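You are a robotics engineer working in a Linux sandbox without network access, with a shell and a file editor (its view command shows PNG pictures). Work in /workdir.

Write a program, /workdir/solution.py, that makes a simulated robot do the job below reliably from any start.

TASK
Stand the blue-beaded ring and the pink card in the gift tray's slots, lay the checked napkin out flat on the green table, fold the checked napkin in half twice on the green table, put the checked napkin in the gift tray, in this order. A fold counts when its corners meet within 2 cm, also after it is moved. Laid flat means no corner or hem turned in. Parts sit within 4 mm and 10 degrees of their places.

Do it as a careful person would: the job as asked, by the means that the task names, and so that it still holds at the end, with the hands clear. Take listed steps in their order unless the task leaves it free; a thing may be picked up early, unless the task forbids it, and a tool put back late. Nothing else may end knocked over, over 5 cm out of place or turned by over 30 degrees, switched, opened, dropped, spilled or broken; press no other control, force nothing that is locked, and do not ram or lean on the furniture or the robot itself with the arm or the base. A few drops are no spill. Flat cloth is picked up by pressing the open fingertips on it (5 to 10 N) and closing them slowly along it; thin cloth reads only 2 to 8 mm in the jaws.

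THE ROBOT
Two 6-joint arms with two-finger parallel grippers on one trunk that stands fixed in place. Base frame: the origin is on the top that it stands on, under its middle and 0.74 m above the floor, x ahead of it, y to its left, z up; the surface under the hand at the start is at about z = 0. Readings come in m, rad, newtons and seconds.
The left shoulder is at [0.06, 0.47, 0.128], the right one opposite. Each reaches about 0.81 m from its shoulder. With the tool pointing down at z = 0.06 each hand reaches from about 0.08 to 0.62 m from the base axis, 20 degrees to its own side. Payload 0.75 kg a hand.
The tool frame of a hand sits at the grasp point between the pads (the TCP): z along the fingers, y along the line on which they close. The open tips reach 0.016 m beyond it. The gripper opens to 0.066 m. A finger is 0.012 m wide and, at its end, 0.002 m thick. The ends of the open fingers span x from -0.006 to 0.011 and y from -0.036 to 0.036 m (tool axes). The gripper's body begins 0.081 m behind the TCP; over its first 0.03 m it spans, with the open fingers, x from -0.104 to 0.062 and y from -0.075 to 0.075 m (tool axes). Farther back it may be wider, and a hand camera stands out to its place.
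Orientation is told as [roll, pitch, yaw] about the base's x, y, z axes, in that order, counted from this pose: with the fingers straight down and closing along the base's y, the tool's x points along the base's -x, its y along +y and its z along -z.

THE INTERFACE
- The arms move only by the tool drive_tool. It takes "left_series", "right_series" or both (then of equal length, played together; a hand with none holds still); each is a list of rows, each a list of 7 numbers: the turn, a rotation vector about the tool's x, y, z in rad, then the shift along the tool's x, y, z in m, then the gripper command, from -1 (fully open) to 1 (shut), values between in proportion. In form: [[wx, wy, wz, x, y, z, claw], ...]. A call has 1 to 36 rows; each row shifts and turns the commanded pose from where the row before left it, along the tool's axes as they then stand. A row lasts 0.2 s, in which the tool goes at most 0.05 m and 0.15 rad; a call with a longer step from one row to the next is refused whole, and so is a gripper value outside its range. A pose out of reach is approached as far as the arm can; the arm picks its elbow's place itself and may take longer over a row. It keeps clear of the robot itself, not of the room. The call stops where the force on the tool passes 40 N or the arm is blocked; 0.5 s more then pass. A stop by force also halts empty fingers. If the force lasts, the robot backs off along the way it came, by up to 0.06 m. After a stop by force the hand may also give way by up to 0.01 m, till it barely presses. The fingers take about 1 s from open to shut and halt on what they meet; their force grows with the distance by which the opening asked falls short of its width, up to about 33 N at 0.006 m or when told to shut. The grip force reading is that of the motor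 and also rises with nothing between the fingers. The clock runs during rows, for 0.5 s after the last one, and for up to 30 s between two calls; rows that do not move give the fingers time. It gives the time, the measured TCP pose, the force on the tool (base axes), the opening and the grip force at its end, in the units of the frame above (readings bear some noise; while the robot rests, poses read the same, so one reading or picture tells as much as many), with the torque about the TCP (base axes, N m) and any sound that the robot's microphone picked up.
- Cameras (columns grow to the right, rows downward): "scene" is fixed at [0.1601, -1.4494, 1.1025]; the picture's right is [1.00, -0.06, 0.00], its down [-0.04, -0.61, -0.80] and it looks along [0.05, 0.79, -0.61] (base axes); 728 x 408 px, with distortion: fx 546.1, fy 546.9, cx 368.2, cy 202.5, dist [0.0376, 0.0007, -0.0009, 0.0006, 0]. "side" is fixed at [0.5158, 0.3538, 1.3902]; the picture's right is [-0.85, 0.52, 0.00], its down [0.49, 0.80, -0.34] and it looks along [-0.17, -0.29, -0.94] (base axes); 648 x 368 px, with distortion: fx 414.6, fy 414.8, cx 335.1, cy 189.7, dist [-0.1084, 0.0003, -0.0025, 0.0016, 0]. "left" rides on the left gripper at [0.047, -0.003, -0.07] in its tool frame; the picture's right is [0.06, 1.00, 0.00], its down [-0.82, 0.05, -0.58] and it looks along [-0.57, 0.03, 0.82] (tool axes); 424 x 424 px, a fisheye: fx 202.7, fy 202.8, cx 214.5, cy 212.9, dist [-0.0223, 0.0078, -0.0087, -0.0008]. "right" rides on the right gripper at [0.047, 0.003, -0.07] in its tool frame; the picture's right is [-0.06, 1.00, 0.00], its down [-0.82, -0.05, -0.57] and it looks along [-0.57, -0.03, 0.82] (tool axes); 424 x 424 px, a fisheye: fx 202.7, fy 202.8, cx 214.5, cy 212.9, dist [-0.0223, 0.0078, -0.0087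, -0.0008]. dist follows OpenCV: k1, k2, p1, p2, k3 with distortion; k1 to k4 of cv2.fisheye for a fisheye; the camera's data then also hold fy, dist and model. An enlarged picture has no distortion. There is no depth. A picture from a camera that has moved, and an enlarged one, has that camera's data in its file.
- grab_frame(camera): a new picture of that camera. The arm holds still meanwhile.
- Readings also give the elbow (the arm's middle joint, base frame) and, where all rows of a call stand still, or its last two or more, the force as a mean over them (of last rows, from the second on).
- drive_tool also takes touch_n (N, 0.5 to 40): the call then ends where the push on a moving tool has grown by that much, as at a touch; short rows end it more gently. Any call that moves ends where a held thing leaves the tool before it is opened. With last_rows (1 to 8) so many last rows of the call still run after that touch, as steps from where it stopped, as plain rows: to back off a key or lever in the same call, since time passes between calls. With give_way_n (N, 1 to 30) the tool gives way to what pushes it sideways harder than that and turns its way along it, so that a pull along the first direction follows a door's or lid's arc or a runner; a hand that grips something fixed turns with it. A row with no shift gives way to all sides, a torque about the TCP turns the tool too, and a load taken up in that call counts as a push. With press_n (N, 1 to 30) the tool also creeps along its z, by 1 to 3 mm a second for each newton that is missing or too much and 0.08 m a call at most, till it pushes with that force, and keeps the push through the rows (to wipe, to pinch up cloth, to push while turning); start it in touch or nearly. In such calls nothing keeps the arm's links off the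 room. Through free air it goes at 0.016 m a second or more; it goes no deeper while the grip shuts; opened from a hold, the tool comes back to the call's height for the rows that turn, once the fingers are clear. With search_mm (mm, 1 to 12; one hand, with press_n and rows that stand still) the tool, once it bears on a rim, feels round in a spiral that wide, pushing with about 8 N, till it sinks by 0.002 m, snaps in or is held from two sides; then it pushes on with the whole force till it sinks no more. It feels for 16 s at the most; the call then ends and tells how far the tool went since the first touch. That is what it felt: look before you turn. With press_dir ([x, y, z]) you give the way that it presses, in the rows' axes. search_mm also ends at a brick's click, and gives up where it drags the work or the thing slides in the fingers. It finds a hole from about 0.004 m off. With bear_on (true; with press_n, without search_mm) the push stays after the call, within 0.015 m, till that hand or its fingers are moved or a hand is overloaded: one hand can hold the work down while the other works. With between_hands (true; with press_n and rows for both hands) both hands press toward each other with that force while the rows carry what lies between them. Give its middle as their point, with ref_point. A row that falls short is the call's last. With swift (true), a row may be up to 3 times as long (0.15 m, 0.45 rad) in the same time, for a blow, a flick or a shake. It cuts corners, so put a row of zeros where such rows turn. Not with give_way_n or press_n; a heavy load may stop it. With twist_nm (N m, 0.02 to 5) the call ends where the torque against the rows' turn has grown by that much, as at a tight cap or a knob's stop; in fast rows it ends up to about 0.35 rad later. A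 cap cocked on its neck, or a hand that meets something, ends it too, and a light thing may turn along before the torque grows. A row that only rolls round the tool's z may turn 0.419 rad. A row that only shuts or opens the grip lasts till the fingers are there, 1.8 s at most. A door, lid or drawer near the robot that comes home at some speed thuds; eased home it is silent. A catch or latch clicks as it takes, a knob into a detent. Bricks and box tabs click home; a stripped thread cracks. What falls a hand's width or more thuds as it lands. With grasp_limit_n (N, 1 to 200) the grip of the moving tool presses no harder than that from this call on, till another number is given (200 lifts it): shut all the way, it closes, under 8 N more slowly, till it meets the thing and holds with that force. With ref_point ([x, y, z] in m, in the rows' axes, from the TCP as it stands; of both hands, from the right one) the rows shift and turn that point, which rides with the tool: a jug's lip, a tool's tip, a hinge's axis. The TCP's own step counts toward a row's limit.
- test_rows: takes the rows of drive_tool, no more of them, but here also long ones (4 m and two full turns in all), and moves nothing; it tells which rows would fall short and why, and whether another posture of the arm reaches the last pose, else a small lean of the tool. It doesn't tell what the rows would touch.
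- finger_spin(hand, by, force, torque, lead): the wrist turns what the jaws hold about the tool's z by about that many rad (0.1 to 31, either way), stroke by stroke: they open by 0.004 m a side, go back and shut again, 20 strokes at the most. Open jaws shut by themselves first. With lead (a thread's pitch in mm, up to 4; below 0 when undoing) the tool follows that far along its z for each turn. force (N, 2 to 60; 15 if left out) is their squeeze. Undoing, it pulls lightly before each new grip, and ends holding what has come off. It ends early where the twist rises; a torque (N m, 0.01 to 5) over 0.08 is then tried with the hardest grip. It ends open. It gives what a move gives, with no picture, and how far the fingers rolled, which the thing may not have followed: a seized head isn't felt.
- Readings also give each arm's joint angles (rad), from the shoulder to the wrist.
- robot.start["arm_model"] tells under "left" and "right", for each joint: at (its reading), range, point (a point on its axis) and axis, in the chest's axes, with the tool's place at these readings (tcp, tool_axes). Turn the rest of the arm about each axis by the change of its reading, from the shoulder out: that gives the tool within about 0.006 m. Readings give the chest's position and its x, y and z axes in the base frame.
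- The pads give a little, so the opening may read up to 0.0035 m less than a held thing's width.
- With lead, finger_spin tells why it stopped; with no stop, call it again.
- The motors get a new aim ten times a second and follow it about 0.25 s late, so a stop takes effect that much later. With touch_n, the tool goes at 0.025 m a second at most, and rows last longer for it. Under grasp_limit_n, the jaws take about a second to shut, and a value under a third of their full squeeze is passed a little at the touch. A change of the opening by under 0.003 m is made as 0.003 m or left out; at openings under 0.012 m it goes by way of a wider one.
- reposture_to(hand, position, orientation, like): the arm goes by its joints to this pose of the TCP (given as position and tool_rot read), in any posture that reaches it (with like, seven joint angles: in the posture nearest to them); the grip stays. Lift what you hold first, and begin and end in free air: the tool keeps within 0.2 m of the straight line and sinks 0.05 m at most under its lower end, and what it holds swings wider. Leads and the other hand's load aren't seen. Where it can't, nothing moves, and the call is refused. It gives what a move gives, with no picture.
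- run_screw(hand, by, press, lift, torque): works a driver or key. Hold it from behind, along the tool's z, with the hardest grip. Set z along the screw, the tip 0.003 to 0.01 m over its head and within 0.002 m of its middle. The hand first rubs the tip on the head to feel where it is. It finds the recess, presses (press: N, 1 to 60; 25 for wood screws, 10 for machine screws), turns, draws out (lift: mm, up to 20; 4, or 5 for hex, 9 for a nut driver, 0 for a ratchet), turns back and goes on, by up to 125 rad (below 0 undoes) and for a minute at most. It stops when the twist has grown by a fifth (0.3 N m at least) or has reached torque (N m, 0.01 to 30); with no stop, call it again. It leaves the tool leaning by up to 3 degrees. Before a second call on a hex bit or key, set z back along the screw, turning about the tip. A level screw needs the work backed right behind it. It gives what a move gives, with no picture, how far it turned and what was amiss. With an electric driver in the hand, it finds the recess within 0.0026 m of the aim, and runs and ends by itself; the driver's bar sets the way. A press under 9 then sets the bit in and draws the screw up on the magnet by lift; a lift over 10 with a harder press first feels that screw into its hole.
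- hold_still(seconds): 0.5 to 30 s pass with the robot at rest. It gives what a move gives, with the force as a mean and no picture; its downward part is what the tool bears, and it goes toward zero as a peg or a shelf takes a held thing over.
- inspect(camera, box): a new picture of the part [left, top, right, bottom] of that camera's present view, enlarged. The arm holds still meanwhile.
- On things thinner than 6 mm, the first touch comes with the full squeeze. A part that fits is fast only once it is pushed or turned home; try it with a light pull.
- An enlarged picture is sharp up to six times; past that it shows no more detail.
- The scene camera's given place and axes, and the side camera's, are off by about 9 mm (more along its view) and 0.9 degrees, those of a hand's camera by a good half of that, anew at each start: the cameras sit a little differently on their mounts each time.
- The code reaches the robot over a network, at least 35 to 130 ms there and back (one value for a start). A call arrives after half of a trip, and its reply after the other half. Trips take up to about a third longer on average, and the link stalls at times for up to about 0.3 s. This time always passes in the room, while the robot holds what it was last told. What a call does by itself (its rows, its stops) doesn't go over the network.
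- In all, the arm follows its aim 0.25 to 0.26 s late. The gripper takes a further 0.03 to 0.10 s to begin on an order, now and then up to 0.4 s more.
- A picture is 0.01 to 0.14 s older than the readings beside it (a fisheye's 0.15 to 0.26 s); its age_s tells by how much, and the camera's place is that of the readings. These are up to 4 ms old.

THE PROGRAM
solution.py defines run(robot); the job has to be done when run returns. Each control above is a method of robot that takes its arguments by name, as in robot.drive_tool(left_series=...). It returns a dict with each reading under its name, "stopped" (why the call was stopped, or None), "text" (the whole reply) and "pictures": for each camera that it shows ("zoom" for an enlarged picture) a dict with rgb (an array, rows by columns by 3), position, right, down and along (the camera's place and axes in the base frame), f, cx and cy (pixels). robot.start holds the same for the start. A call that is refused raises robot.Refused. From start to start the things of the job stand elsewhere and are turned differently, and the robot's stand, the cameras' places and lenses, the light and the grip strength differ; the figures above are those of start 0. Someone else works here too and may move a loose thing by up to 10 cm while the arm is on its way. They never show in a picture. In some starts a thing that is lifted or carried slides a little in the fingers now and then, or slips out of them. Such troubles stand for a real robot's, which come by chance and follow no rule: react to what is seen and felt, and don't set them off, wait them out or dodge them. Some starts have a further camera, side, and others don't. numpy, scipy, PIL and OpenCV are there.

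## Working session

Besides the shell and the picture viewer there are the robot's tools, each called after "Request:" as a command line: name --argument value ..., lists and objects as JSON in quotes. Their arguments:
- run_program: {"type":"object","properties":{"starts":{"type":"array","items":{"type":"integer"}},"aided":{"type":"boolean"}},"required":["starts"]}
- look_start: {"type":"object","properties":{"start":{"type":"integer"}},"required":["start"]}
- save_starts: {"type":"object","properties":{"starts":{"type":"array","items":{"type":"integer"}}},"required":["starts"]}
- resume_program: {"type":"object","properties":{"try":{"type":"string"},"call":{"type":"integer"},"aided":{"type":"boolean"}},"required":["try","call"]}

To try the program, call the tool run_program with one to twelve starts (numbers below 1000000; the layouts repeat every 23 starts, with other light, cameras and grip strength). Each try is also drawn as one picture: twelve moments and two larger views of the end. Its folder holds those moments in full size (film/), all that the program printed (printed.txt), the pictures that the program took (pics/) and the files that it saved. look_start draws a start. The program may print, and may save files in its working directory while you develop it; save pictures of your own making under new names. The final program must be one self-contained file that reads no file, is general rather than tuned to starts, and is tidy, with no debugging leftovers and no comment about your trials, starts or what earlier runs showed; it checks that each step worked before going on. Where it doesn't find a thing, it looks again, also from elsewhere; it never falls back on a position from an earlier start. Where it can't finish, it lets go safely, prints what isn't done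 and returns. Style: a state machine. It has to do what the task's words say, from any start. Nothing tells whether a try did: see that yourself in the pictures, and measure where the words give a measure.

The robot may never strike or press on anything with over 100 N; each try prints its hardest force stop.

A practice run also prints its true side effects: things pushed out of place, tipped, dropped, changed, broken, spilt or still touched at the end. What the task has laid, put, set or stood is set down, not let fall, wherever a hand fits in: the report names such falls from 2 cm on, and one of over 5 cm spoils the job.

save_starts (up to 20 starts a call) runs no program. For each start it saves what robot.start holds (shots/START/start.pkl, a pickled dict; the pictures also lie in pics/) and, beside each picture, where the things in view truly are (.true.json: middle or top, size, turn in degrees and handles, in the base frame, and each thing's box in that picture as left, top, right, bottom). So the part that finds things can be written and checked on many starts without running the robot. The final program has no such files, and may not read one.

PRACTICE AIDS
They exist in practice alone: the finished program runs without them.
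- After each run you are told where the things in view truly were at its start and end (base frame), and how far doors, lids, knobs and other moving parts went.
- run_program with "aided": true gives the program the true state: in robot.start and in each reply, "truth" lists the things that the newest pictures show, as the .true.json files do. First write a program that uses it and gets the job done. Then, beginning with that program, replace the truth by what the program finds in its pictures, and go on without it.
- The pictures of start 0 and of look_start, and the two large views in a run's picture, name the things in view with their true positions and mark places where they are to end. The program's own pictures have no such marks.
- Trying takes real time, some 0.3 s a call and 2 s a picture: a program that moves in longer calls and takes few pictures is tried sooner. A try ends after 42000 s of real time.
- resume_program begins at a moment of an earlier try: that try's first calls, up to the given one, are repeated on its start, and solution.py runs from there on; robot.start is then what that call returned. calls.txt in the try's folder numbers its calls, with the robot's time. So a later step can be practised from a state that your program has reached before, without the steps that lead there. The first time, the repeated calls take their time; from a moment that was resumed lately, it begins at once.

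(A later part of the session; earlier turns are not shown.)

```bash
cd /workdir && ls && wc -l src/*.py dev/*.py && cat src/i_job.py
```

```text
bak
dev
mont.py
pics
runs
shots
show_truth.py
solution.py
src
start0
   136 src/a_head.py
   198 src/b_arm.py
   127 src/c_picture.py
   166 src/d_calib.py
   259 src/e_body.py
   186 src/f_map.py
   308 src/f_things.py
   547 src/g_cloth.py
   526 src/h_parts.py
   333 src/i_job.py
    83 dev/aided.py
    46 dev/base.py
    23 dev/build.py
    58 dev/cam.py
    45 dev/clasp.py
    34 dev/dry.py
     5 dev/drylab.py
    61 dev/edgefit.py
    44 dev/exp.py
    36 dev/fake.py
    77 dev/fingerfit.py
    17 dev/fric.py
    33 dev/gates.py
    23 dev/gf2.py
    43 dev/glob_fit.py
    43 dev/harness.py
    68 dev/job.py
    25 dev/kin.py
    80 dev/lab.py
    41 dev/parts.py
    20 dev/sum.py
    20 dev/t_cal.py
    11 dev/t_col.py
    20 dev/t_col2.py
    13 dev/t_col3.py
    29 dev/t_dims.py
     6 dev/t_find.py
     9 dev/t_fing.py
    13 dev/t_fit.py
     8 dev/t_grain.py
    28 dev/t_lie2.py
    23 dev/t_lie_grasp.py
    21 dev/t_lying.py
     7 dev/t_map.py
    18 dev/t_near.py
    16 dev/t_pat.py
    10 dev/t_plan.py
    19 dev/t_reach.py
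    22 dev/t_rect.py
     8 dev/t_view.py
    17 dev/test_calib_offline.py
    21 dev/two.py
  4030 total
from h_parts import *

# ---------------------------------------------------------------------------- the job

BENCH_SIDE = np.array([0.19, 0.26, 0.0])        # round here the things are looked for first

# A state may be entered so often, a search in vain counting thrice. After a trouble in it, the job goes on in
# its fallback state.
State = namedtuple("State", "visits fallback")
STATES = {"survey": State(3, "survey"),
          "ring": State(14, "ring"),
          "card": State(10, "card"),
          "check_card": State(5, "check_card"),
          "stand_back": State(5, "stand_back"),
          "clear_table": State(4, "clear_table"),
          "inspect_napkin": State(70, "inspect_napkin"),
          "flatten": State(45, "inspect_napkin"),
          "turn_out_corner": State(16, "inspect_napkin"),
          "first_fold": State(10, "inspect_napkin"),
          "place_napkin": State(30, "inspect_napkin"),
          "second_fold": State(8, "inspect_napkin"),
          "stow_napkin": State(6, "inspect_napkin"),
          "block_back": State(5, "block_back")}
STEPS = ["stand the ring in its slot", "stand the card in its slot", "lay the napkin out flat",
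         "fold the napkin twice", "put the napkin in the tray"]


class Job:
    """The job as a state machine. Each state is a method that does a step and returns the next state."""

    def __init__(self, robot):
        self.body = Body(robot)
        self.room, self.left, self.right = self.body.room, self.body.left, self.body.right
        self.visits = Counter()
        self.done = 0               # of the STEPS
        self.unsure = set()         # things to look for anew before they are handled
        self.tray = None            # its x, y and yaw
        self.napkin = BENCH         # where it was last seen or laid
        self.top = None             # its last view
        self.folds = 0              # begun since it last lay flat
        self.facing = X             # the way that its open edge faces, or else its last fold
        self.used = []              # places of the last pinches
        self.tugs = 0               # at its corners since it was last spread

    def run(self, state="survey"):
        while state and self.visits[state] < STATES[state].visits:
            self.visits[state] += 1
            LOG('state', state)
            try:
                state = getattr(self, state)()
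            except (Trouble, self.body.robot.Refused) as trouble:
                print(f"{state}: {trouble}")
                LOG('trouble', trouble)
                self.visits[state] += 2 * isinstance(trouble, Unseen)
                self.recover(trouble)
                state = STATES[state].fallback
        self.finish()

    # ------------------------------------------------------------------------ states

    def survey(self):
        """Calibrate the arms and their cameras on the table and the tray, and find the things."""
        body, room = self.body, self.room
        for arm in body.arms:
            body.synchronise(arm)
        pictures = survey(body, 0.02 * (self.visits["survey"] - 1))
        tray = guess_tray(pictures)
        if tray is None:
            raise Trouble("the tray is not in view")
        table, tray, miss = calibrate(body.arms, pictures, tray)
        LOG('calibrated', table, tray, miss)
        if miss > 0.6:
            raise Trouble("the pictures don't agree")
        room.table = table
        self.note_tray(tray)
        body.greens = {arm: np.median([p.green for p in pictures if p.arm is arm], axis=0) for arm in body.arms}
        pictures = [picture for picture in pictures if picture.arm is self.left]
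        for name in ("ring", "full stand", "block"):
            frame = spot(room, name, pictures, BENCH_SIDE, 0.5)
            if frame is None:
                find(body, name, BENCH_SIDE)
            else:
                note_place(room, name, frame)
        room.boxes.pop("napkin", None)
        heap = TopView(pictures, room, 0.02)
        centre, size, degrees = cv2.minAreaRect(heap.outline[:, :2].astype(np.float32))
        self.napkin = heap.middle
        room.boxes["napkin"] = Box(at_height(centre, 0), np.radians(degrees), size, 0.08)
        return "ring"

    def ring(self):
        """One move of the ring: onto its foot, to the right hand, or into its slot."""
        body, slot = self.body, self.slot("ring")
        frame, places = self.locate("ring"), hand_over_places(self.room, "ring")
        if has_fallen(frame):
            arms = sorted(body.arms, key=lambda arm: norm(frame.p - arm.shoulder))
            if not any(bring(body, arm, "fallen ring", places) for arm in arms):
                raise Trouble("the fallen ring is out of reach")
            return "ring"
        slot = None if self.is_far(frame) else slot_in(body, self.right, "ring", slot)
        if slot is None:
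            if not any(bring(body, self.left, name, places) for name in ("ring", "cornered ring")):
                raise Trouble("the ring is out of reach")
            return "ring"
        seen = measure(body, self.right, "ring", shifted(slot, SLOT_FLOOR * Z), LOOSE)
        if seen is None:
            raise Trouble("the ring is not in its slot")
        note_place(self.room, "ring", seen)
        if not is_seated(seen, slot):
            return "ring"
        self.done = 1
        return "card"

    def card(self):
        """One move of the card: in its stand to the right hand, or from there into its slot."""
        body, slot = self.body, self.slot("card")
        far = self.right.cargo is None and self.is_far(self.locate("card"))
        if not far and slot_in(body, self.right, "card", slot):
            return "check_card"
        if not bring(body, self.left, "full stand", hand_over_places(self.room, "stand")):
            nudge_stand(body, self.left)
        return "card"

    def check_card(self):
        slot = self.slot("card")
        seen = card_in_slot(self.body, self.right, slot)
        if seen is None:
            raise Unseen("the card is not in its slot")
        if not is_seated(seen, slot):
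            retake_card(self.body, self.right, seen)
            return "card"
        self.done = 2
        return "stand_back"

    def stand_back(self):
        return "clear_table" if self.put_back("stand") else "stand_back"

    def clear_table(self):
        """Move the ring's block aside if the napkin would sweep over it."""
        self.unsure.add("block")
        frame = self.locate("block")
        if box_distance(WORK, rectangle(frame.p, bearing(frame.R[:, 0]), BLOCK.size, 0.0)).min() < 0.005:
            if not any(bring(self.body, arm, "block", places_aside(self.room, frame)) for arm in self.body.arms):
                raise Trouble("the block is out of reach")
            return "clear_table"
        del self.room.boxes["napkin"]
        return "inspect_napkin"

    def inspect_napkin(self):
        """See how the napkin lies, and go on from there."""
        top = self.top = see_napkin(self.body, self.napkin)
        self.napkin, quad = top.middle, top.quad()
        folds = folds_of(quad)
        LOG('napkin', top, folds)
        if self.folds == 2 and lies_in(top, self.room.boxes["bed"]):
            self.done = 5
            return "block_back"
        if folds is None or folds > self.folds or box_distance(WORK, top.outline).max() > 0.1:
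            self.done = 2
            return "flatten"
        if folds == 0 and quad.cuts.max() > 0.008:
            self.done = 2
            return "turn_out_corner" if quad.cuts.max() < 0.03 and self.tugs < 2 else "flatten"
        self.done = 3 + folds // 2
        if folds == 0:
            return "first_fold"
        near, far = top.across(self.facing)
        self.facing, (centre, facing) = unit(near - far), self.station()
        if norm((near + far)[:2] / 2 - centre[:2]) > 0.03 or self.facing @ facing < 0.985:
            return "place_napkin"
        return "second_fold" if folds == 1 else "stow_napkin"

    def flatten(self):
        """Spread the napkin by the likeliest hem; if it lies in a heap or shows none, trail it out by a corner."""
        body, top, used = self.body, self.top, self.used
        self.folds = self.tugs = 0
        hems = [hem._replace(merit=hem.merit - 0.3 * sum(staleness(grip.p, used) for grip in hem.grips))
                for hem in (top.hems() if self.visits["flatten"] > 1 else [])]
        for hem in sorted(hems, key=lambda hem: -hem.merit)[:10]:
            lay = hem.merit > 0.45 and plan_spread(body, hem, top.middle)
            if lay:
                LOG('hem', hem)
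                self.used = used[-4:] + [grip.p for grip in hem.grips]
                spread(body, lay, hem)
                self.used, self.napkin = [arm.pose.p for arm in body.arms], BENCH
                return "inspect_napkin"
        poses, path = plan_trail(body, top, used)
        LOG('trail', poses)
        self.used = used[-4:] + [pose.p for pose in poses.values()]
        pinch(body, poses)
        self.napkin = BENCH
        body.follow(path, step=0.033, free=False, skip=["bed"])
        release(body, list(poses))
        self.used = []
        return "inspect_napkin"

    def turn_out_corner(self):
        corners, _, _, cuts = self.top.quad()
        k = np.argmax(cuts)
        self.tugs += 1
        free_corner(self.body, corners[k], unit(corners[k] - corners.mean(0)), cuts[k])
        return "inspect_napkin"

    def first_fold(self):
        self.folds = 0
        fold_first(self.body, self.top.quad().corners)
        self.folds, self.facing, self.napkin = 1, X, BENCH
        return "inspect_napkin"

    def place_napkin(self):
        """Slide the folded napkin round to where it is handy for its next step."""
        middle, (centre, facing) = np.mean(self.top.across(self.facing), axis=0), self.station()
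        turn, along = wrap(bearing(facing) - bearing(self.facing)), np.cross(Z, self.facing)
        turn /= np.ceil(abs(turn) / 1.3)
        if self.folds == 1:
            along *= np.sign(along @ (Y - X))
            grips = {arm: Grip(middle + 0.11 * arm.side * along, bearing(self.facing)) for arm in self.body.arms}
        else:
            grips = {self.right: Grip(middle, bearing(along))}
        slide(self.body, grips, centre, turn, TOUCH + 0.003 * self.folds)
        self.facing, self.napkin = rot(0.8 * turn * Z) @ self.facing, centre
        return "inspect_napkin"

    def second_fold(self):
        fold_second(self.body, self.top.quad().corners, self.facing)
        self.folds, self.facing = 2, np.cross(Z, self.facing)
        self.napkin = self.napkin - 0.085 * self.facing
        return "inspect_napkin"

    def stow_napkin(self):
        self.note_tray(find_tray(self.body, self.tray))
        bed = self.room.boxes["bed"]
        stow(self.body, self.top.across(self.facing)[0], self.facing, bed)
        self.napkin = bed.centre
        return "inspect_napkin"

    def block_back(self):
        return None if self.put_back("block") else "block_back"

    # ------------------------------------------------------------------------ helpers of the states

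    def note_tray(self, tray):
        self.tray = tray
        self.room.boxes.update({name: in_tray(tray, box) for name, box in TRAY_PARTS.items()})

    def slot(self, name):
        if "tray" in self.unsure:
            self.note_tray(find_tray(self.body, self.tray))
            self.unsure.remove("tray")
        return frame_of(in_tray(self.tray, SLOTTED[name]))

    def locate(self, name):
        """A thing's frame; after a trouble it is looked for anew."""
        place = ITEMS[name].place
        if place in self.unsure:
            find(self.body, name, self.room.frames[place].p)
            self.unsure.remove(place)
        return self.room.frames[place]

    def is_far(self, frame):
        """Whether a thing is better brought nearer than taken by the right hand where it stands."""
        return norm((frame.p - self.right.shoulder)[:2]) > 0.6

    def is_home(self, name):
        home = self.room.homes.get(name)
        off = home and compose(inverse(home), self.room.frames[name])
        return home is None or (norm(off.p) < 0.043 and off.R[0, 0] > 0.94)

    def put_back(self, name):
        """Stand a block where it was first grasped, or as near as a hand gets; tells whether it is seen there."""
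        if not self.is_home(name):
            self.locate(name)
            goals = places_near(self.room.homes[name])
            arm = next((arm for arm in self.body.arms if bring(self.body, arm, name, goals)), None)
            seen = arm and measure(self.body, arm, name, self.room.frames[name])
            if not seen:
                raise Trouble(f"the {name} is not back in its place")
            note_place(self.room, name, seen)
        return self.is_home(name)

    def station(self):
        """Where the folded napkin is to lie for its next step, and the way that it is to face."""
        bed = self.room.boxes["bed"]
        toward = heading(bed.yaw - np.pi / 2)
        return (BENCH + [0.01, 0.045, 0], heading(-np.pi / 4)) if self.folds == 1 else (bed.centre - 0.3 * toward, toward)

    def attempt(self, action, *arguments):
        """Do something that may fail without further harm; tells whether it worked."""
        try:
            action(*arguments)
            return True
        except (Trouble, self.body.robot.Refused) as trouble:
            LOG('trouble', trouble)
            print(f"while letting go: {trouble}")
            return False

    def recover(self, trouble, keep_card=True):
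        """Set down what the hands hold, and raise them. A card is kept, as it can't be picked off the table."""
        body = self.body
        self.unsure |= {"ring", "stand", "block"} | ({"tray"} if "slot" in str(trouble) else set())
        for arm in body.arms:
            if not isinstance(trouble, (Stopped, NoWay)):
                arm.push = np.zeros(3)
            if arm.cargo and (isinstance(trouble, Lost) or arm.gap < arm.cargo.grasp.width - 0.006):
                name, arm.cargo, frame = arm.cargo.name, None, compose(arm.pose, arm.cargo.held)
                if name != "card":
                    note_place(self.room, name, level(frame, 0.0))
            if arm.cargo and not (keep_card and arm.cargo.name == "card"):
                self.attempt(carry, body, arm, hand_over_places(self.room, arm.cargo.name))
                self.attempt(put_down, body, arm)
        holders = [arm for arm in body.arms if holds_cloth(arm)]
        for arm in body.arms:
            if arm.cargo is None and arm not in holders and arm.pose.p[2] < 0.1:
                self.attempt(body.grip, {arm: max(arm.width, DEEP_BITE)})
                self.attempt(withdraw, body, [arm])
        if holders:
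            self.napkin = at_height(holders[0].pose.p, 0)
            self.attempt(lower_cloth, body, holders)
            self.attempt(release, body, holders)

    def finish(self):
        """Let go, put back what was moved aside, clear the hands and tell what is not done."""
        if self.done < len(STEPS):
            self.recover(Trouble("giving up"), keep_card=False)
            for name in ("stand", "block") if self.done > 1 else ():
                self.attempt(self.put_back, name)
        self.attempt(self.body.travel, {arm: arm.parked for arm in self.body.arms})
        left = STEPS[self.done:] + [f"put the {name} back" for name in ("stand", "block") if not self.is_home(name)]
        print("Not done: " + "; ".join(left) + "." if left else "All done.")


def run(robot):
    Job(robot).run()
```

```bash
cd /workdir && cat src/g_cloth.py | head -520
```

```text
from f_map import *

# ---------------------------------------------------------------------------- handling the napkin

HOVER = 0.08
TOUCH = 0.005               # height of fingertips that just touch the cloth
DEEP_BITE = 0.048           # the jaws' opening for a pinch through all layers
BENCH = np.array([0.34, 0.0, 0.0])                      # where both hands work with ease
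WORK = Box(np.array([0.38, 0.01, 0.0]), 0.0, (0.52, 0.42), 1.0)     # what the napkin sweeps over
TWO_LAYERS = 0.0017         # shut jaws read more than this when they hold two layers
SCOOP = 0.95                # lean of the fingers when one of them slips under a hem
V = dict({'raise':0.012}, jaws=0.05, inner=0.036, hold=0.052, aside=-0.011, apex=0.155, lead=0.0, mid_roll=0.0, depth=0.018, low=0.007, short=0.021, end_z=0.02, arch=0.07, arch_force=12, arch_width=0.036, over=0.008, bias1=0.002, bias2=0.005, clasp_z=0.012, clasp_w=0.05, ridge=0.032, stroke2=0.015, stow_inset=0.04, stow_bite=0.054, stow_tilt=0.08)  # dev


def overview(body, centre):
    """Look at the table round a point, with each hand that gets near enough."""
    postures, lookers = {arm: arm.parked for arm in body.arms}, []
    for arm in body.arms:
        poses, costs = [], []
        for out, aside, z in itertools.product((0, 0.05, 0.1, 0.17, 0.25, 0.35), (0.14, 0.2), (0.3, 0.34)):
            near = at_height(centre, z) + arm.side * aside * Y
            tip = near + out * unit(at_height(arm.shoulder - near, 0))
            aim = at_height(centre, 0) + arm.side * 0.05 * Y - tip
            poses.append(Pose(tip, attitude(bearing(tip - arm.shoulder), np.arctan2(norm(aim[:2]), z), bearing(aim))))
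            costs.append(2 * norm(aim[:2]))
        for choice in body.ranked(arm, poses, costs):
            if body.clearance({**postures, arm: choice.q}) > 0.02:
                postures[arm] = choice.q
                lookers.append(arm)
                break
    body.travel(postures, widths=dict.fromkeys(body.arms, OPEN))
    return [body.look(arm) for arm in lookers]


def see_napkin(body, near):
    """The napkin from above. It is looked for round a point first, and then all over the table."""
    for place in (near, BENCH, BENCH + 0.33 * Y, BENCH - 0.33 * Y, BENCH - 0.25 * X):
        try:
            top = TopView(overview(body, place), body.room)
        except Unseen:
            continue
        return top if norm(top.middle - place) < 0.12 else TopView(overview(body, top.middle), body.room)
    raise Trouble("the napkin is nowhere to be seen")


def level_choices(body, arm, tip, yaws, costs):
    """Poses at a point that have both fingertips level, easiest first."""
    out = tip - arm.shoulder
    ways = [(Pose(tip, attitude(yaw, lean)), cost) for yaw, cost in zip(yaws, costs)
            for lean in np.arange(-0.75, 0.76, 0.15) if lean * np.cos(yaw - bearing(out)) > -0.2 or norm(out[:2]) < 0.45]
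    return body.ranked(arm, *zip(*ways), skip=["bed"])


def pinch_choices(body, arm, grip, askew=(0, 0.25, -0.25)):
    turns, width = np.tile(askew, 2), arm.width
    arm.width = DEEP_BITE
    choices = level_choices(body, arm, at_height(grip.p, TOUCH),
                            grip.across + np.repeat([0.5, -0.5], len(askew)) * np.pi + turns, 1.5 * np.abs(turns))
    arm.width = width
    return choices


def compatible(body, choices):
    """A choice for each of one or two hands, such that the arms keep apart; with their cost, easiest first."""
    balls = {arm: [arm.balls(choice.q) for choice in choices[arm]] for arm in choices}
    sets = []
    for picks in itertools.product(*(zip(choices[arm], balls[arm]) for arm in choices)):
        chosen, hulls = zip(*picks)
        gap = gap_between(*hulls) - 0.012 if len(hulls) > 1 else 1.0
        if gap > 0:
            sets.append((sum(choice.cost for choice in chosen) + np.exp(-gap / 0.02), dict(zip(choices, chosen))))
    return sorted(sets, key=lambda option: option[0])


def hovering(arm, pose, height=HOVER):
    above = shifted(pose, height * Z)
    return above if arm.solve(above) is not None else arm.upright(above.p, yaw_of(pose.R))


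def holds_cloth(arm):
    return arm.cargo is None and arm.width < 0.001 and arm.gap > 0.0007


def approach(body, poses, bite):
    """Take the hands to above these poses, any other hand out of the way."""
    postures = {arm: arm.solve(hovering(arm, poses[arm])) if arm in poses else arm.parked for arm in body.arms}
    body.travel(postures, widths=dict.fromkeys(poses, bite))


def press(body, poses, force):
    """Lower the open fingertips onto the cloth at these poses."""
    body.move({arm: shifted(pose, 0.01 * Z) for arm, pose in poses.items()}, step=0.025, rest=1, skip=["bed"])
    body.move(poses, step=0.008, rest=1, free=False, skip=["bed"])
    body.bear_down(list(poses), force)
    LOG('press', poses)


def lift(body, arms, by=0.018):
    """Raise the shut jaws a little, and make sure that they hold the cloth."""
    for arm in arms:
        arm.push = np.zeros(3)
    body.move({arm: shifted(arm.aim, by * Z) for arm in arms}, step=0.004, free=False, skip=["bed"])
    LOG('lifted', arms)
    if not all(map(holds_cloth, arms)):
        raise Trouble("a pinch came up empty")


def pinch(body, poses, bite=BITE, ways=None):
    """Pinch the cloth up at these poses; with ways, only the finger that lies toward its hand's way moves."""
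    starts = {arm: shifted(pose, bite / 2 * ways[arm]) for arm, pose in poses.items()} if ways else poses
    approach(body, starts, bite)
    press(body, starts, 4)
    if ways:
        work_jaws(body, ways, 0.0)
    else:
        body.grip(dict.fromkeys(poses, 0.0), pace=0.006)
    LOG('shut', poses)
    lift(body, list(poses))


def work_jaws(body, ways, width):
    """Open or shut the jaws, slowly; of each hand only the finger that lies toward its way moves."""
    count = max(1, int(max(abs(width - arm.width) for arm in ways) / 0.007))
    widths = {arm: np.linspace(arm.width, width, count + 1)[1:] for arm in ways}
    paths = {arm: [shifted(arm.aim, way * (w - arm.width) / 2) for w in widths[arm]] for arm, way in ways.items()}
    plans = body.plan(paths, {arm: arm.goal for arm in ways}, skip=["bed"])
    body.play({arm: list(zip(plans[arm], widths[arm])) for arm in ways}, free=False)


def withdraw(body, arms, width=None):
    """Raise the hands off the cloth: straight up, or else back along their fingers or toward their shoulders."""
    for arm in arms:
        arm.push = np.zeros(3)
    for clear in (hovering, lambda arm, pose: backed(pose, HOVER),
                  lambda arm, pose: shifted(pose, HOVER * Z + 0.04 * unit(arm.shoulder - pose.p)),
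                  lambda arm, pose: arm.upright(pose.p + HOVER * Z, yaw_of(pose.R), 0.4)):
        try:
            return body.follow({arm: [shifted(arm.aim, 0.015 * Z), clear(arm, shifted(arm.aim, 0.005 * Z))] for arm in arms},
                               step=0.025, skip=["bed"], widths=width and dict.fromkeys(arms, width))
        except NoWay:
            continue
    raise NoWay("the hands can't be raised")


def release(body, arms):
    body.grip(dict.fromkeys(arms, DEEP_BITE), pace=0.008)
    withdraw(body, arms)


def lean_of(pose):
    """The lean that attitude() takes to give a pose with level fingertips."""
    return np.arctan2(pose.R[:, 2] @ heading(yaw_of(pose.R)), -pose.R[2, 2])


def slide(body, grips, goal, turn, height=TOUCH, widen=0.0):
    """Press the open fingertips on the cloth, and slide it along the table till their middle is at a goal.

    On the way the hands turn round their middle, and move apart by a share of their distance."""
    middle = np.mean([grip.p for grip in grips.values()], axis=0)

    def tip(arm, t):
        return at_height(middle + t * (goal - middle) + (1 + t * widen) * rot(t * turn * Z) @ (grips[arm].p - middle), height)

    for _, firsts in compatible(body, {arm: pinch_choices(body, arm, grip)[:12] for arm, grip in grips.items()})[:16]:
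        yaws = {arm: yaw_of(first.pose.R) for arm, first in firsts.items()}
        for _, lasts in compatible(body, {arm: level_choices(body, arm, tip(arm, 1), [yaws[arm] + turn], [0.0]) for arm in grips})[:2]:
            paths = {arm: [Pose(tip(arm, t), attitude(yaws[arm] + t * turn, (1 - t) * lean_of(firsts[arm].pose) + t * lean_of(last.pose)))
                           for t in np.linspace(0, 1, 7)] for arm, last in lasts.items()}
            try:
                body.plan(paths, {arm: first.q for arm, first in firsts.items()}, skip=["arms"] * (len(grips) == 1))
            except NoWay:
                continue
            starts = {arm: path[0] for arm, path in paths.items()}
            approach(body, starts, DEEP_BITE if len(grips) > 1 else OPEN)
            press(body, starts, 4)
            body.follow({arm: [shifted(pose, (arm.aim.p[2] - height) * Z) for pose in path[1:]] for arm, path in paths.items()},
                        step=0.012, free=False)
            LOG('slid')
            return withdraw(body, list(grips))
    raise NoWay("the hands can't slide the napkin there")


def lower_cloth(body, arms):
    """Bring hands that hold the cloth down to the table: straight down, or else toward the bench."""
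    for other in set(body.arms) - set(arms):
        body.travel({other: other.parked})
    offset = at_height(BENCH - np.mean([arm.pose.p for arm in arms], axis=0), 0)
    for share in (0.0, 0.5, 1.0):
        try:
            return body.move({arm: arm.upright(at_height(arm.pose.p + share * offset, 0.015), yaw_of(arm.pose.R), 0.3)
                              for arm in arms}, step=0.025, free=False, skip=["bed"])
        except NoWay:
            continue


def carried(ways, least=0.0, spacing=0.08):
    """Upright poses along equally long lists of points and yaws, one list for each arm."""
    paths = {arm: [] for arm in ways}
    for k in range(len(next(iter(ways.values()))) - 1):
        count = int(max(norm(way[k + 1][0] - way[k][0]) for way in ways.values()) / spacing) + 1
        for arm, way in ways.items():
            (a, u), (b, v) = way[k:k + 2]
            paths[arm] += [arm.upright(a + (b - a) * t, u + (v - u) * t, least) for t in np.arange(1, count + 1) / count]
    return paths


def staleness(point, used):
    """How near a point is to places where pinches led nowhere."""
    return sum(np.exp(-(norm((point - other)[:2]) / 0.035) ** 2) for other in used)


def trail_lines(body, arm):
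    """Where the far corner of a trailed napkin may come to lie, and the way it is trailed; best first."""
    x, y, angle = np.array(list(itertools.product(np.arange(0.2, 0.56, 0.03), np.arange(-0.12, 0.13, 0.03),
                                                  np.arange(0, 2 * np.pi, 0.15)))).T
    tails, alongs = np.c_[x, y, 0 * x], np.c_[np.cos(angle), np.sin(angle), 0 * x]
    covered = (tails[:, None] + np.array([0, 0.13, 0.13, 0.28, 0.28, 0.45])[:, None] * alongs[:, None]
               + np.array([0, 0.11, -0.11, 0.07, -0.07, 0])[:, None] * np.cross(Z, alongs)[:, None])
    cost = (20 * np.maximum(0.035 - body.room.distance(covered).min(1), 0)
            + 8 * np.maximum(norm((covered[:, -1] - arm.shoulder)[:, :2]) - 0.58, 0)
            + 8 * np.maximum(norm((tails - arm.shoulder)[:, :2]) - 0.55, 0)
            + 8 * np.maximum(0.15 - covered[..., 0].min(1), 0) + 4 * norm(tails + 0.08 * alongs - [0.31, 0, 0]))
    return [(tails[i], alongs[i]) for i in np.argsort(cost)[:3]]


def plan_trail(body, top, used):
    """A pinch, and a path that lifts the napkin by it and trails it out across the table."""
    lines = {arm: trail_lines(body, arm) for arm in body.arms}
    for corner in sorted(top.corners(), key=lambda corner: 0.15 * staleness(corner.p - 0.04 * corner.outward, used)
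                         - norm(corner.p - top.middle) - 0.1 * corner.true):
        grips = (Grip(corner.p - bite * corner.outward, bearing(corner.outward) + turn)
                 for bite in np.arange(0.03, 0.09, 0.004) for turn in (np.pi / 2, 0))
        grip = next(filter(top.has_room, grips), None)
        for arm in sorted(body.arms, key=lambda arm: norm(corner.p - arm.shoulder) - 0.2 * arm.side) if grip else ():
            for choice, (tail, along) in itertools.product(pinch_choices(body, arm, grip)[:6], lines[arm]):
                yaw = yaw_of(choice.pose.R)
                last = yaw + wrap(bearing(along) - bearing(corner.outward))
                over = at_height((grip.p + top.middle) / 2, 0.2)
                way = [(at_height(grip.p, 0.03), yaw), (over, yaw), (at_height(top.middle, 0.47), (3 * yaw + last) / 4),
                       (at_height(tail - 0.03 * along, 0.49), last), (at_height(tail + 0.03 * along, 0.4), last),
                       (at_height(tail + 0.4 * along, 0.03), last), (at_height(tail + 0.43 * along, TOUCH + 0.003), last)]
                path = carried({arm: way})
                try:
                    body.plan(path, {arm: choice.q}, 0.08, skip=["arms", "bed"])
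                    return {arm: choice.pose}, path
                except NoWay:
                    continue
    raise Trouble("no corner of the napkin is within reach")


class Lay:
    """Lifts the napkin by two points and lays it down behind the hands, which come down by a run toward the point edge.

    So much cloth as hang is below them, and is dragged from its first touch on. In a neat lay they end with
    their fingertips level."""

    def __init__(self, body, choices, middle, turn, edge, hang, run, neat=True):
        self.body, self.edge, self.ahead, self.neat = body, edge, unit(run), neat
        self.poses = {arm: choice.pose for arm, choice in choices.items()}
        left, right = (self.poses[arm].p for arm in body.arms)
        self.span, angle, start = norm(left - right), bearing(left - right), (left + right) / 2
        self.yaws = {arm: yaw_of(pose.R) - angle for arm, pose in self.poses.items()}
        self.square, high = angle + turn, 1.25 * hang + 0.025
        aloft = at_height(edge - 0.5 * run, high)
        self.up = [(start + 0.02 * Z, angle), (at_height((start + middle) / 2, 0.5 * hang), angle),
                   (at_height((middle + aloft) / 2, high - 0.05), angle + turn / 2), (aloft, self.square)]
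        self.down = self.up[-1:] + [(at_height(edge - share * run, z), self.square) for share, z in (
            (0.88, high), (0.96, high - 0.01), (0.99, high - 0.025), (1.0, hang + 0.035), (0.985, hang + 0.029),
            (0.95, hang + 0.023), (0.89, hang + 0.013), (0.65, 0.9 * hang), (0.42, 0.68 * hang), (0.2, 0.025 + 0.27 * hang))]
        plans = body.plan(self.abreast(self.up, self.span), {arm: choice.q for arm, choice in choices.items()}, 0.033)
        self.descent(self.span, {arm: plan[-1] for arm, plan in plans.items()})

    def abreast(self, stops, span):
        """Paths of both hands, a span apart, through a list of their middle and the bearing from right to left."""
        return carried({arm: [(middle + arm.side * span / 2 * heading(angle), self.yaws[arm] + angle)
                              for middle, angle in stops] for arm in self.body.arms}, np.interp(span, (0.16, 0.28), (0.55, 0.0)))

    def descent(self, span, starts):
        """Joint angles that lay the cloth down, and leave room for a stroke ahead."""
        body = self.body
        if not self.neat:
            return body.plan(self.abreast(self.down + [(self.edge + 0.018 * Z, self.square)], span), starts, 0.028)
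        ends = {arm: level_choices(body, arm, self.edge + (TOUCH + 0.001) * Z + arm.side * span / 2 * heading(self.square),
                                   [self.yaws[arm] + self.square], [0.0]) for arm in body.arms}
        for _, choices in compatible(body, ends)[:4]:
            paths = self.abreast(self.down, span)
            for arm, choice in choices.items():
                paths[arm] += [shifted(choice.pose, z * Z + by * self.ahead) for by, z in ((-0.015, 0.022), (0.004, 0.01), (0, 0))]
            try:
                plans = body.plan(paths, starts, 0.028)
                body.plan({arm: [shifted(path[-1], 0.04 * self.ahead)] for arm, path in paths.items()},
                          {arm: plan[-1] for arm, plan in plans.items()})
                return plans
            except NoWay:
                continue
        raise NoWay("the hands can't lay the napkin down there")

    def apart(self):
        return norm(self.body.left.pose.p - self.body.right.pose.p)

    def draw_taut(self, slack):
        """Part the hands by so much, or till the cloth holds them back; returns the span to keep."""
        for span in np.arange(self.span + 0.014, self.span + slack, 0.014):
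            self.body.follow(self.abreast(self.up[-1:] * 2, span), step=0.004, free=False)
            if span - self.apart() > 0.008:
                return self.apart()
        return self.span + slack

    def run(self, slack=0.002):
        body = self.body
        body.follow(self.abreast(self.up, self.span), step=0.033, rest=1)
        taut = self.draw_taut(slack)
        LOG('taut', self.span, taut, self)
        for span in (taut, (taut + self.span) / 2, self.span):
            try:
                body.run(self.descent(span, {arm: arm.goal for arm in body.arms}), rest=1, free=False)
                LOG('laid')
                return
            except NoWay:
                continue
        raise NoWay("the hands can't lay the napkin down there")


def first_lay(options):
    """The cheapest of several lays, given by cost and arguments, that the arms can carry out; or None."""
    for _, arguments in sorted(options, key=lambda option: option[0])[:14]:
        try:
            return Lay(*arguments)
        except NoWay:
            continue
    return None


def plan_spread(body, hem, middle):
    """A lay by a hem, with either hand at either of its ends and the hem leading the way; or None."""
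    options, neat = [], hem.lengthwise and norm(hem.grips[0].p - hem.grips[1].p) > 0.24
    grips = [grip._replace(p=grip.p + hem.lengthwise * BITE / 2 * heading(grip.across)) for grip in hem.grips]
    for ends in (grips, grips[::-1]):
        turn = wrap(np.pi / 2 - bearing(ends[0].p - ends[1].p))
        ahead = -np.sign(X @ rot(turn * Z) @ hem.inward) * X
        if abs(turn) < 2.1:
            pairs = compatible(body, {arm: pinch_choices(body, arm, grip, [0] if neat else (0, 0.25, -0.25))[:14]
                                      for arm, grip in zip(body.arms, ends)})
            way = (0.35 * X + 0.145 * ahead, 0.28 + 0.02 * ahead[0], 0.41 * ahead, neat)
            options += [(cost + 0.3 * abs(turn) - ahead[0], (body, choices, middle, turn, *way)) for cost, choices in pairs[:7]]
    return first_lay(options)


def outward(poses):
    """For each of two hands, the way along its jaws that leads from the other one."""
    middle = np.mean([pose.p for pose in poses.values()], axis=0)
    return {arm: pose.R[:, 1] * np.sign(pose.R[:, 1] @ (pose.p - middle)) for arm, pose in poses.items()}


def spread(body, lay, hem):
    """Lift the napkin by a hem, draw it taut and lay it out.

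    After a neat lay, the outer fingers smooth the pinched corners out as the jaws open."""
    pinch(body, lay.poses, BITE, hem.lengthwise and outward(lay.poses))
    lay.run(max(SIDE + V['over'] - hem.length, 0.004) if lay.neat else 1.1 * SIDE - lay.span)
    if not lay.neat:
        return release(body, body.arms)
    body.bear_down(body.arms, 4)
    work_jaws(body, outward({arm: arm.aim for arm in body.arms}), BITE)
    LOG('cloth', 'opened')
    body.move({arm: shifted(arm.aim, 0.02 * lay.ahead) for arm in body.arms}, step=0.008, free=False)
    withdraw(body, body.arms)


def free_corner(body, corner, out, cut):
    """Turn out a corner that is tucked in by so much: draw it from the cloth, which the other hand pins."""
    for arm in sorted(body.arms, key=lambda arm: norm(corner - arm.shoulder)):
        other, pull = body.other(arm), (0.012 + cut) * out
        pulls = [choice for choice in pinch_choices(body, arm, Grip(corner - (0.013 + cut) * out, bearing(out)), [0])
                 if body.ranked(arm, [shifted(choice.pose, pull + z * Z) for z in (0, 0.02)])[1:]]
        pins = [choice for turn in (0, np.pi / 2)
                for choice in pinch_choices(body, other, Grip(corner - 0.2 * out, bearing(out) + turn))[:6]]
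        for _, choices in compatible(body, {arm: pulls, other: pins})[:1]:
            poses = {arm: choice.pose for arm, choice in choices.items()}
            approach(body, poses, 0.04)
            press(body, poses, 4)
            body.bear_down([other], 14)
            body.grip({arm: 0.0}, pace=0.006)
            LOG('cloth', 'nipped')
            arm.push = np.zeros(3)
            body.follow({arm: [shifted(arm.aim, 0.008 * Z + share * pull) for share in (0, 1)]}, step=0.004, free=False)
            LOG('cloth', 'pulled')
            body.grip({arm: 0.02})
            return withdraw(body, body.arms)
    raise NoWay("the tucked corner is out of reach")


def fold_grips(corners, along, inset):
    """Grips at the middles of those two sides of the napkin that run about along a direction."""
    k = np.argmax(np.abs(unit(np.roll(corners, -1, 0) - corners)[:2] @ along))
    a, b, c, d = np.roll(corners, -k, 0)
    first, second = (a + b) / 2, (c + d) / 2
    inward = unit(second - first)
    return [Grip(first + inset * inward, bearing(b - a)), Grip(second - inset * inward, bearing(c - d))]


def lay_fold(body, lay, stroke):
    """Lift the pinched napkin so that it hangs in halves, and lay it down so.

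    The rear fingers stay put as the jaws open, and then stroke the fold over."""
    lay.run()
    body.settle({arm: shifted(arm.aim, 0.003 * Z) for arm in body.arms}, 0.0015, 1)
    work_jaws(body, dict.fromkeys(body.arms, -X), 0.03)
    LOG('cloth', 'opened')
    body.move({arm: shifted(arm.aim, -stroke * X) for arm in body.arms}, step=0.008, free=False)
    LOG('stroked')
    withdraw(body, body.arms)


def fold_first(body, corners):
    """Fold the flat napkin by the middles of two sides; its open edge comes to face away from the robot."""
    options, grips = [], fold_grips(corners + V['bias1'] * X, X, 0.013)
    for ends in (grips, grips[::-1]):
        turn = wrap(np.pi / 2 - bearing(ends[0].p - ends[1].p), np.pi)
        pairs = compatible(body, {arm: pinch_choices(body, arm, grip, [0])[:14] for arm, grip in zip(body.arms, ends)})
        options += [(cost + 5 * x, (body, choices, corners.mean(0), turn, x * X, 0.146, -0.27 * X))
                    for cost, choices in pairs[:3] for x in (0.24, 0.27)]
    lay = first_lay(options)
    if lay is None:
        raise NoWay("the napkin can't be folded where it lies")
    pinch(body, lay.poses, DEEP_BITE)
    lay_fold(body, lay, 0.03)


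def rolled(way, roll, skew, sense):
    """Tool axes whose jaws close in the upright plane of a way; the fingers lean along it by roll, to its right by skew."""
    return rot(-roll * np.cross(Z, way)) @ rot(-skew * way) @ attitude(bearing(way) + sense * np.pi / 2)


def page_path(corner, goal, spine, skew, sense, last):
    """Poses of a hand that sweeps one finger under a hem from the spine's end, clasps the hem near its open
    corner, and turns that over onto a goal."""
    way, inward, length, width = unit(goal - corner), unit(spine - corner), norm(goal - corner), norm(spine - corner)
    deep, high = V['jaws'] / 2 * np.array([np.cos(SCOOP), np.sin(SCOOP)]) + [V['depth'], V['low']]
    hold = V['hold']
    stops = [(deep - 0.03, width + 0.012, high + 0.04, SCOOP), (deep - 0.02, width + 0.012, high, SCOOP), (deep, width + 0.005, high, SCOOP),
             (deep, hold, high, SCOOP), (deep - 0.005, hold, high, SCOOP)]
    stops += [(along, hold - V['aside'], z, roll) for along, z, roll in (
        (0.045, 0.055, 0.5), (0.095, 0.095, 0.1), (length / 2, V['apex'], 0.0), (length - 0.105, 0.095 + V['lead'], V['mid_roll']),
        (length - 0.055, 0.045 + V['lead'], (last + V['mid_roll']) / 2), (length - V['short'], V['end_z'], last))]
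    return [Pose(at_height(corner + along * way + inset * inward, z), rolled(way, roll, skew, sense))
            for along, inset, z, roll in stops]


def plan_page(body, corner, goal, spine):
    """The left hand's poses that turn a corner over onto a goal, and the right hand's pose that lifts the spine."""
    left, right, way, out = body.left, body.right, unit(goal - corner), unit(spine - corner)
    pinches = pinch_choices(body, right, Grip(spine + V['arch'] * way - V['inner'] * out, bearing(out)), [0])
    for last, skew, sense in itertools.product((-0.4, -0.2, 0.0, 0.2), (0.0, -0.2, -0.4, -0.6), (1, -1)):
        path = page_path(corner, goal, spine, skew, sense, last)
        try:
            entry = body.ranked(left, path[2:3])
            for _, choices in compatible(body, {left: entry, right: pinches})[:1]:
                for poses in (path[1::-1], path[3:] + [shifted(path[-1], 0.06 * Z)]):
                    body.plan({left: poses}, {left: entry[0].q}, skip=["arms"])
                LOG('page', last, skew, sense)
                return path, choices[right].pose
        except NoWay:
            continue
    raise NoWay("the napkin can't be folded where it lies")


def clasp_hem(body, path, pose, out):
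    """The right hand lifts the spine, and the left one sweeps a finger under the hem and clasps both its layers."""
    left, right, jaws = body.left, body.right, V['jaws']
    pinch(body, {right: pose}, 0.054, {right: out})
    body.move({right: shifted(right.aim, V['raise'] * Z + 0.008 * out)}, step=0.006, free=False)
    body.travel({left: left.solve(path[0])}, widths={left: jaws})
    body.follow({left: path[1:3]}, step=0.012, rest=1)
    LOG('cloth', 'arched')
    body.move({left: path[3]}, step=0.01, rest=1, free=False)
    LOG('cloth', 'entered')
    body.play({left: [(left.solve(blend(*path[3:5], t), left.goal), (1 - t) * jaws) for t in np.linspace(0, 1, 7)[1:]] + [
        (left.solve(path[4], left.goal), 0.0)] * 2}, free=False)
    LOG('cloth', 'clasped')
    body.move({right: shifted(pose, 0.008 * Z + 0.008 * out)}, step=0.01, free=False)
    work_jaws(body, {right: out}, 0.04)
    withdraw(body, [right])
    if left.gap < TWO_LAYERS:
        raise Trouble("the clasp of the hem missed a layer")


def fold_second(body, corners, facing):
    """Turn one end of the halved napkin, whose open edge faces a way, over onto the other one."""
    left, right, way = body.left, body.right, np.cross(facing, Z)
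    corner, goal, spine = (corners[np.argmax(corners @ toward)] for toward in (facing - way, facing + way, -facing - way))
    path, pose = plan_page(body, corner, goal, spine)
    clasp_hem(body, path, pose, unit(spine - corner))
    body.travel({right: right.parked})
    body.follow({left: path[5:]}, step=0.015, free=False)
    LOG('cloth', 'turned')
    body.grip({left: OPEN}, pace=0.01)
    withdraw(body, [left])


def folds_of(quad):
    """How often the napkin is folded in half, to judge by its sides; None if they don't fit."""
    long, short = sorted((quad.sides[::2], quad.sides[1::2]), key=lambda pair: -pair.sum())
    whole, half = (0.33, 0.36), (0.15, 0.183)
    for folds, (ranges, strays) in enumerate((((whole, whole), 0.007), ((whole, half), 0.01), ((half, half), 0.012))):
        if quad.strays < strays and all(low < pair.min() and pair.max() < high for pair, (low, high) in zip((long, short), ranges)):
            return folds
    return None


def lies_in(top, bed):
    """Whether the folded napkin lies within the tray's bed, no larger than it was."""
    size = cv2.minAreaRect(top.outline[:, :2].astype(np.float32))[1]
    return box_distance(bed._replace(top=1.0), top.outline).max() < -0.002 and 0.11 < min(size) and max(size) < 0.19


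def stow(body, fold, out, bed):
    """Take the folded napkin by the middle of its last fold, which faces out, and draw it over the tray's rim.

    One finger keeps all layers pinned while the other one pushes the fold up against it, and later lets it down."""
```

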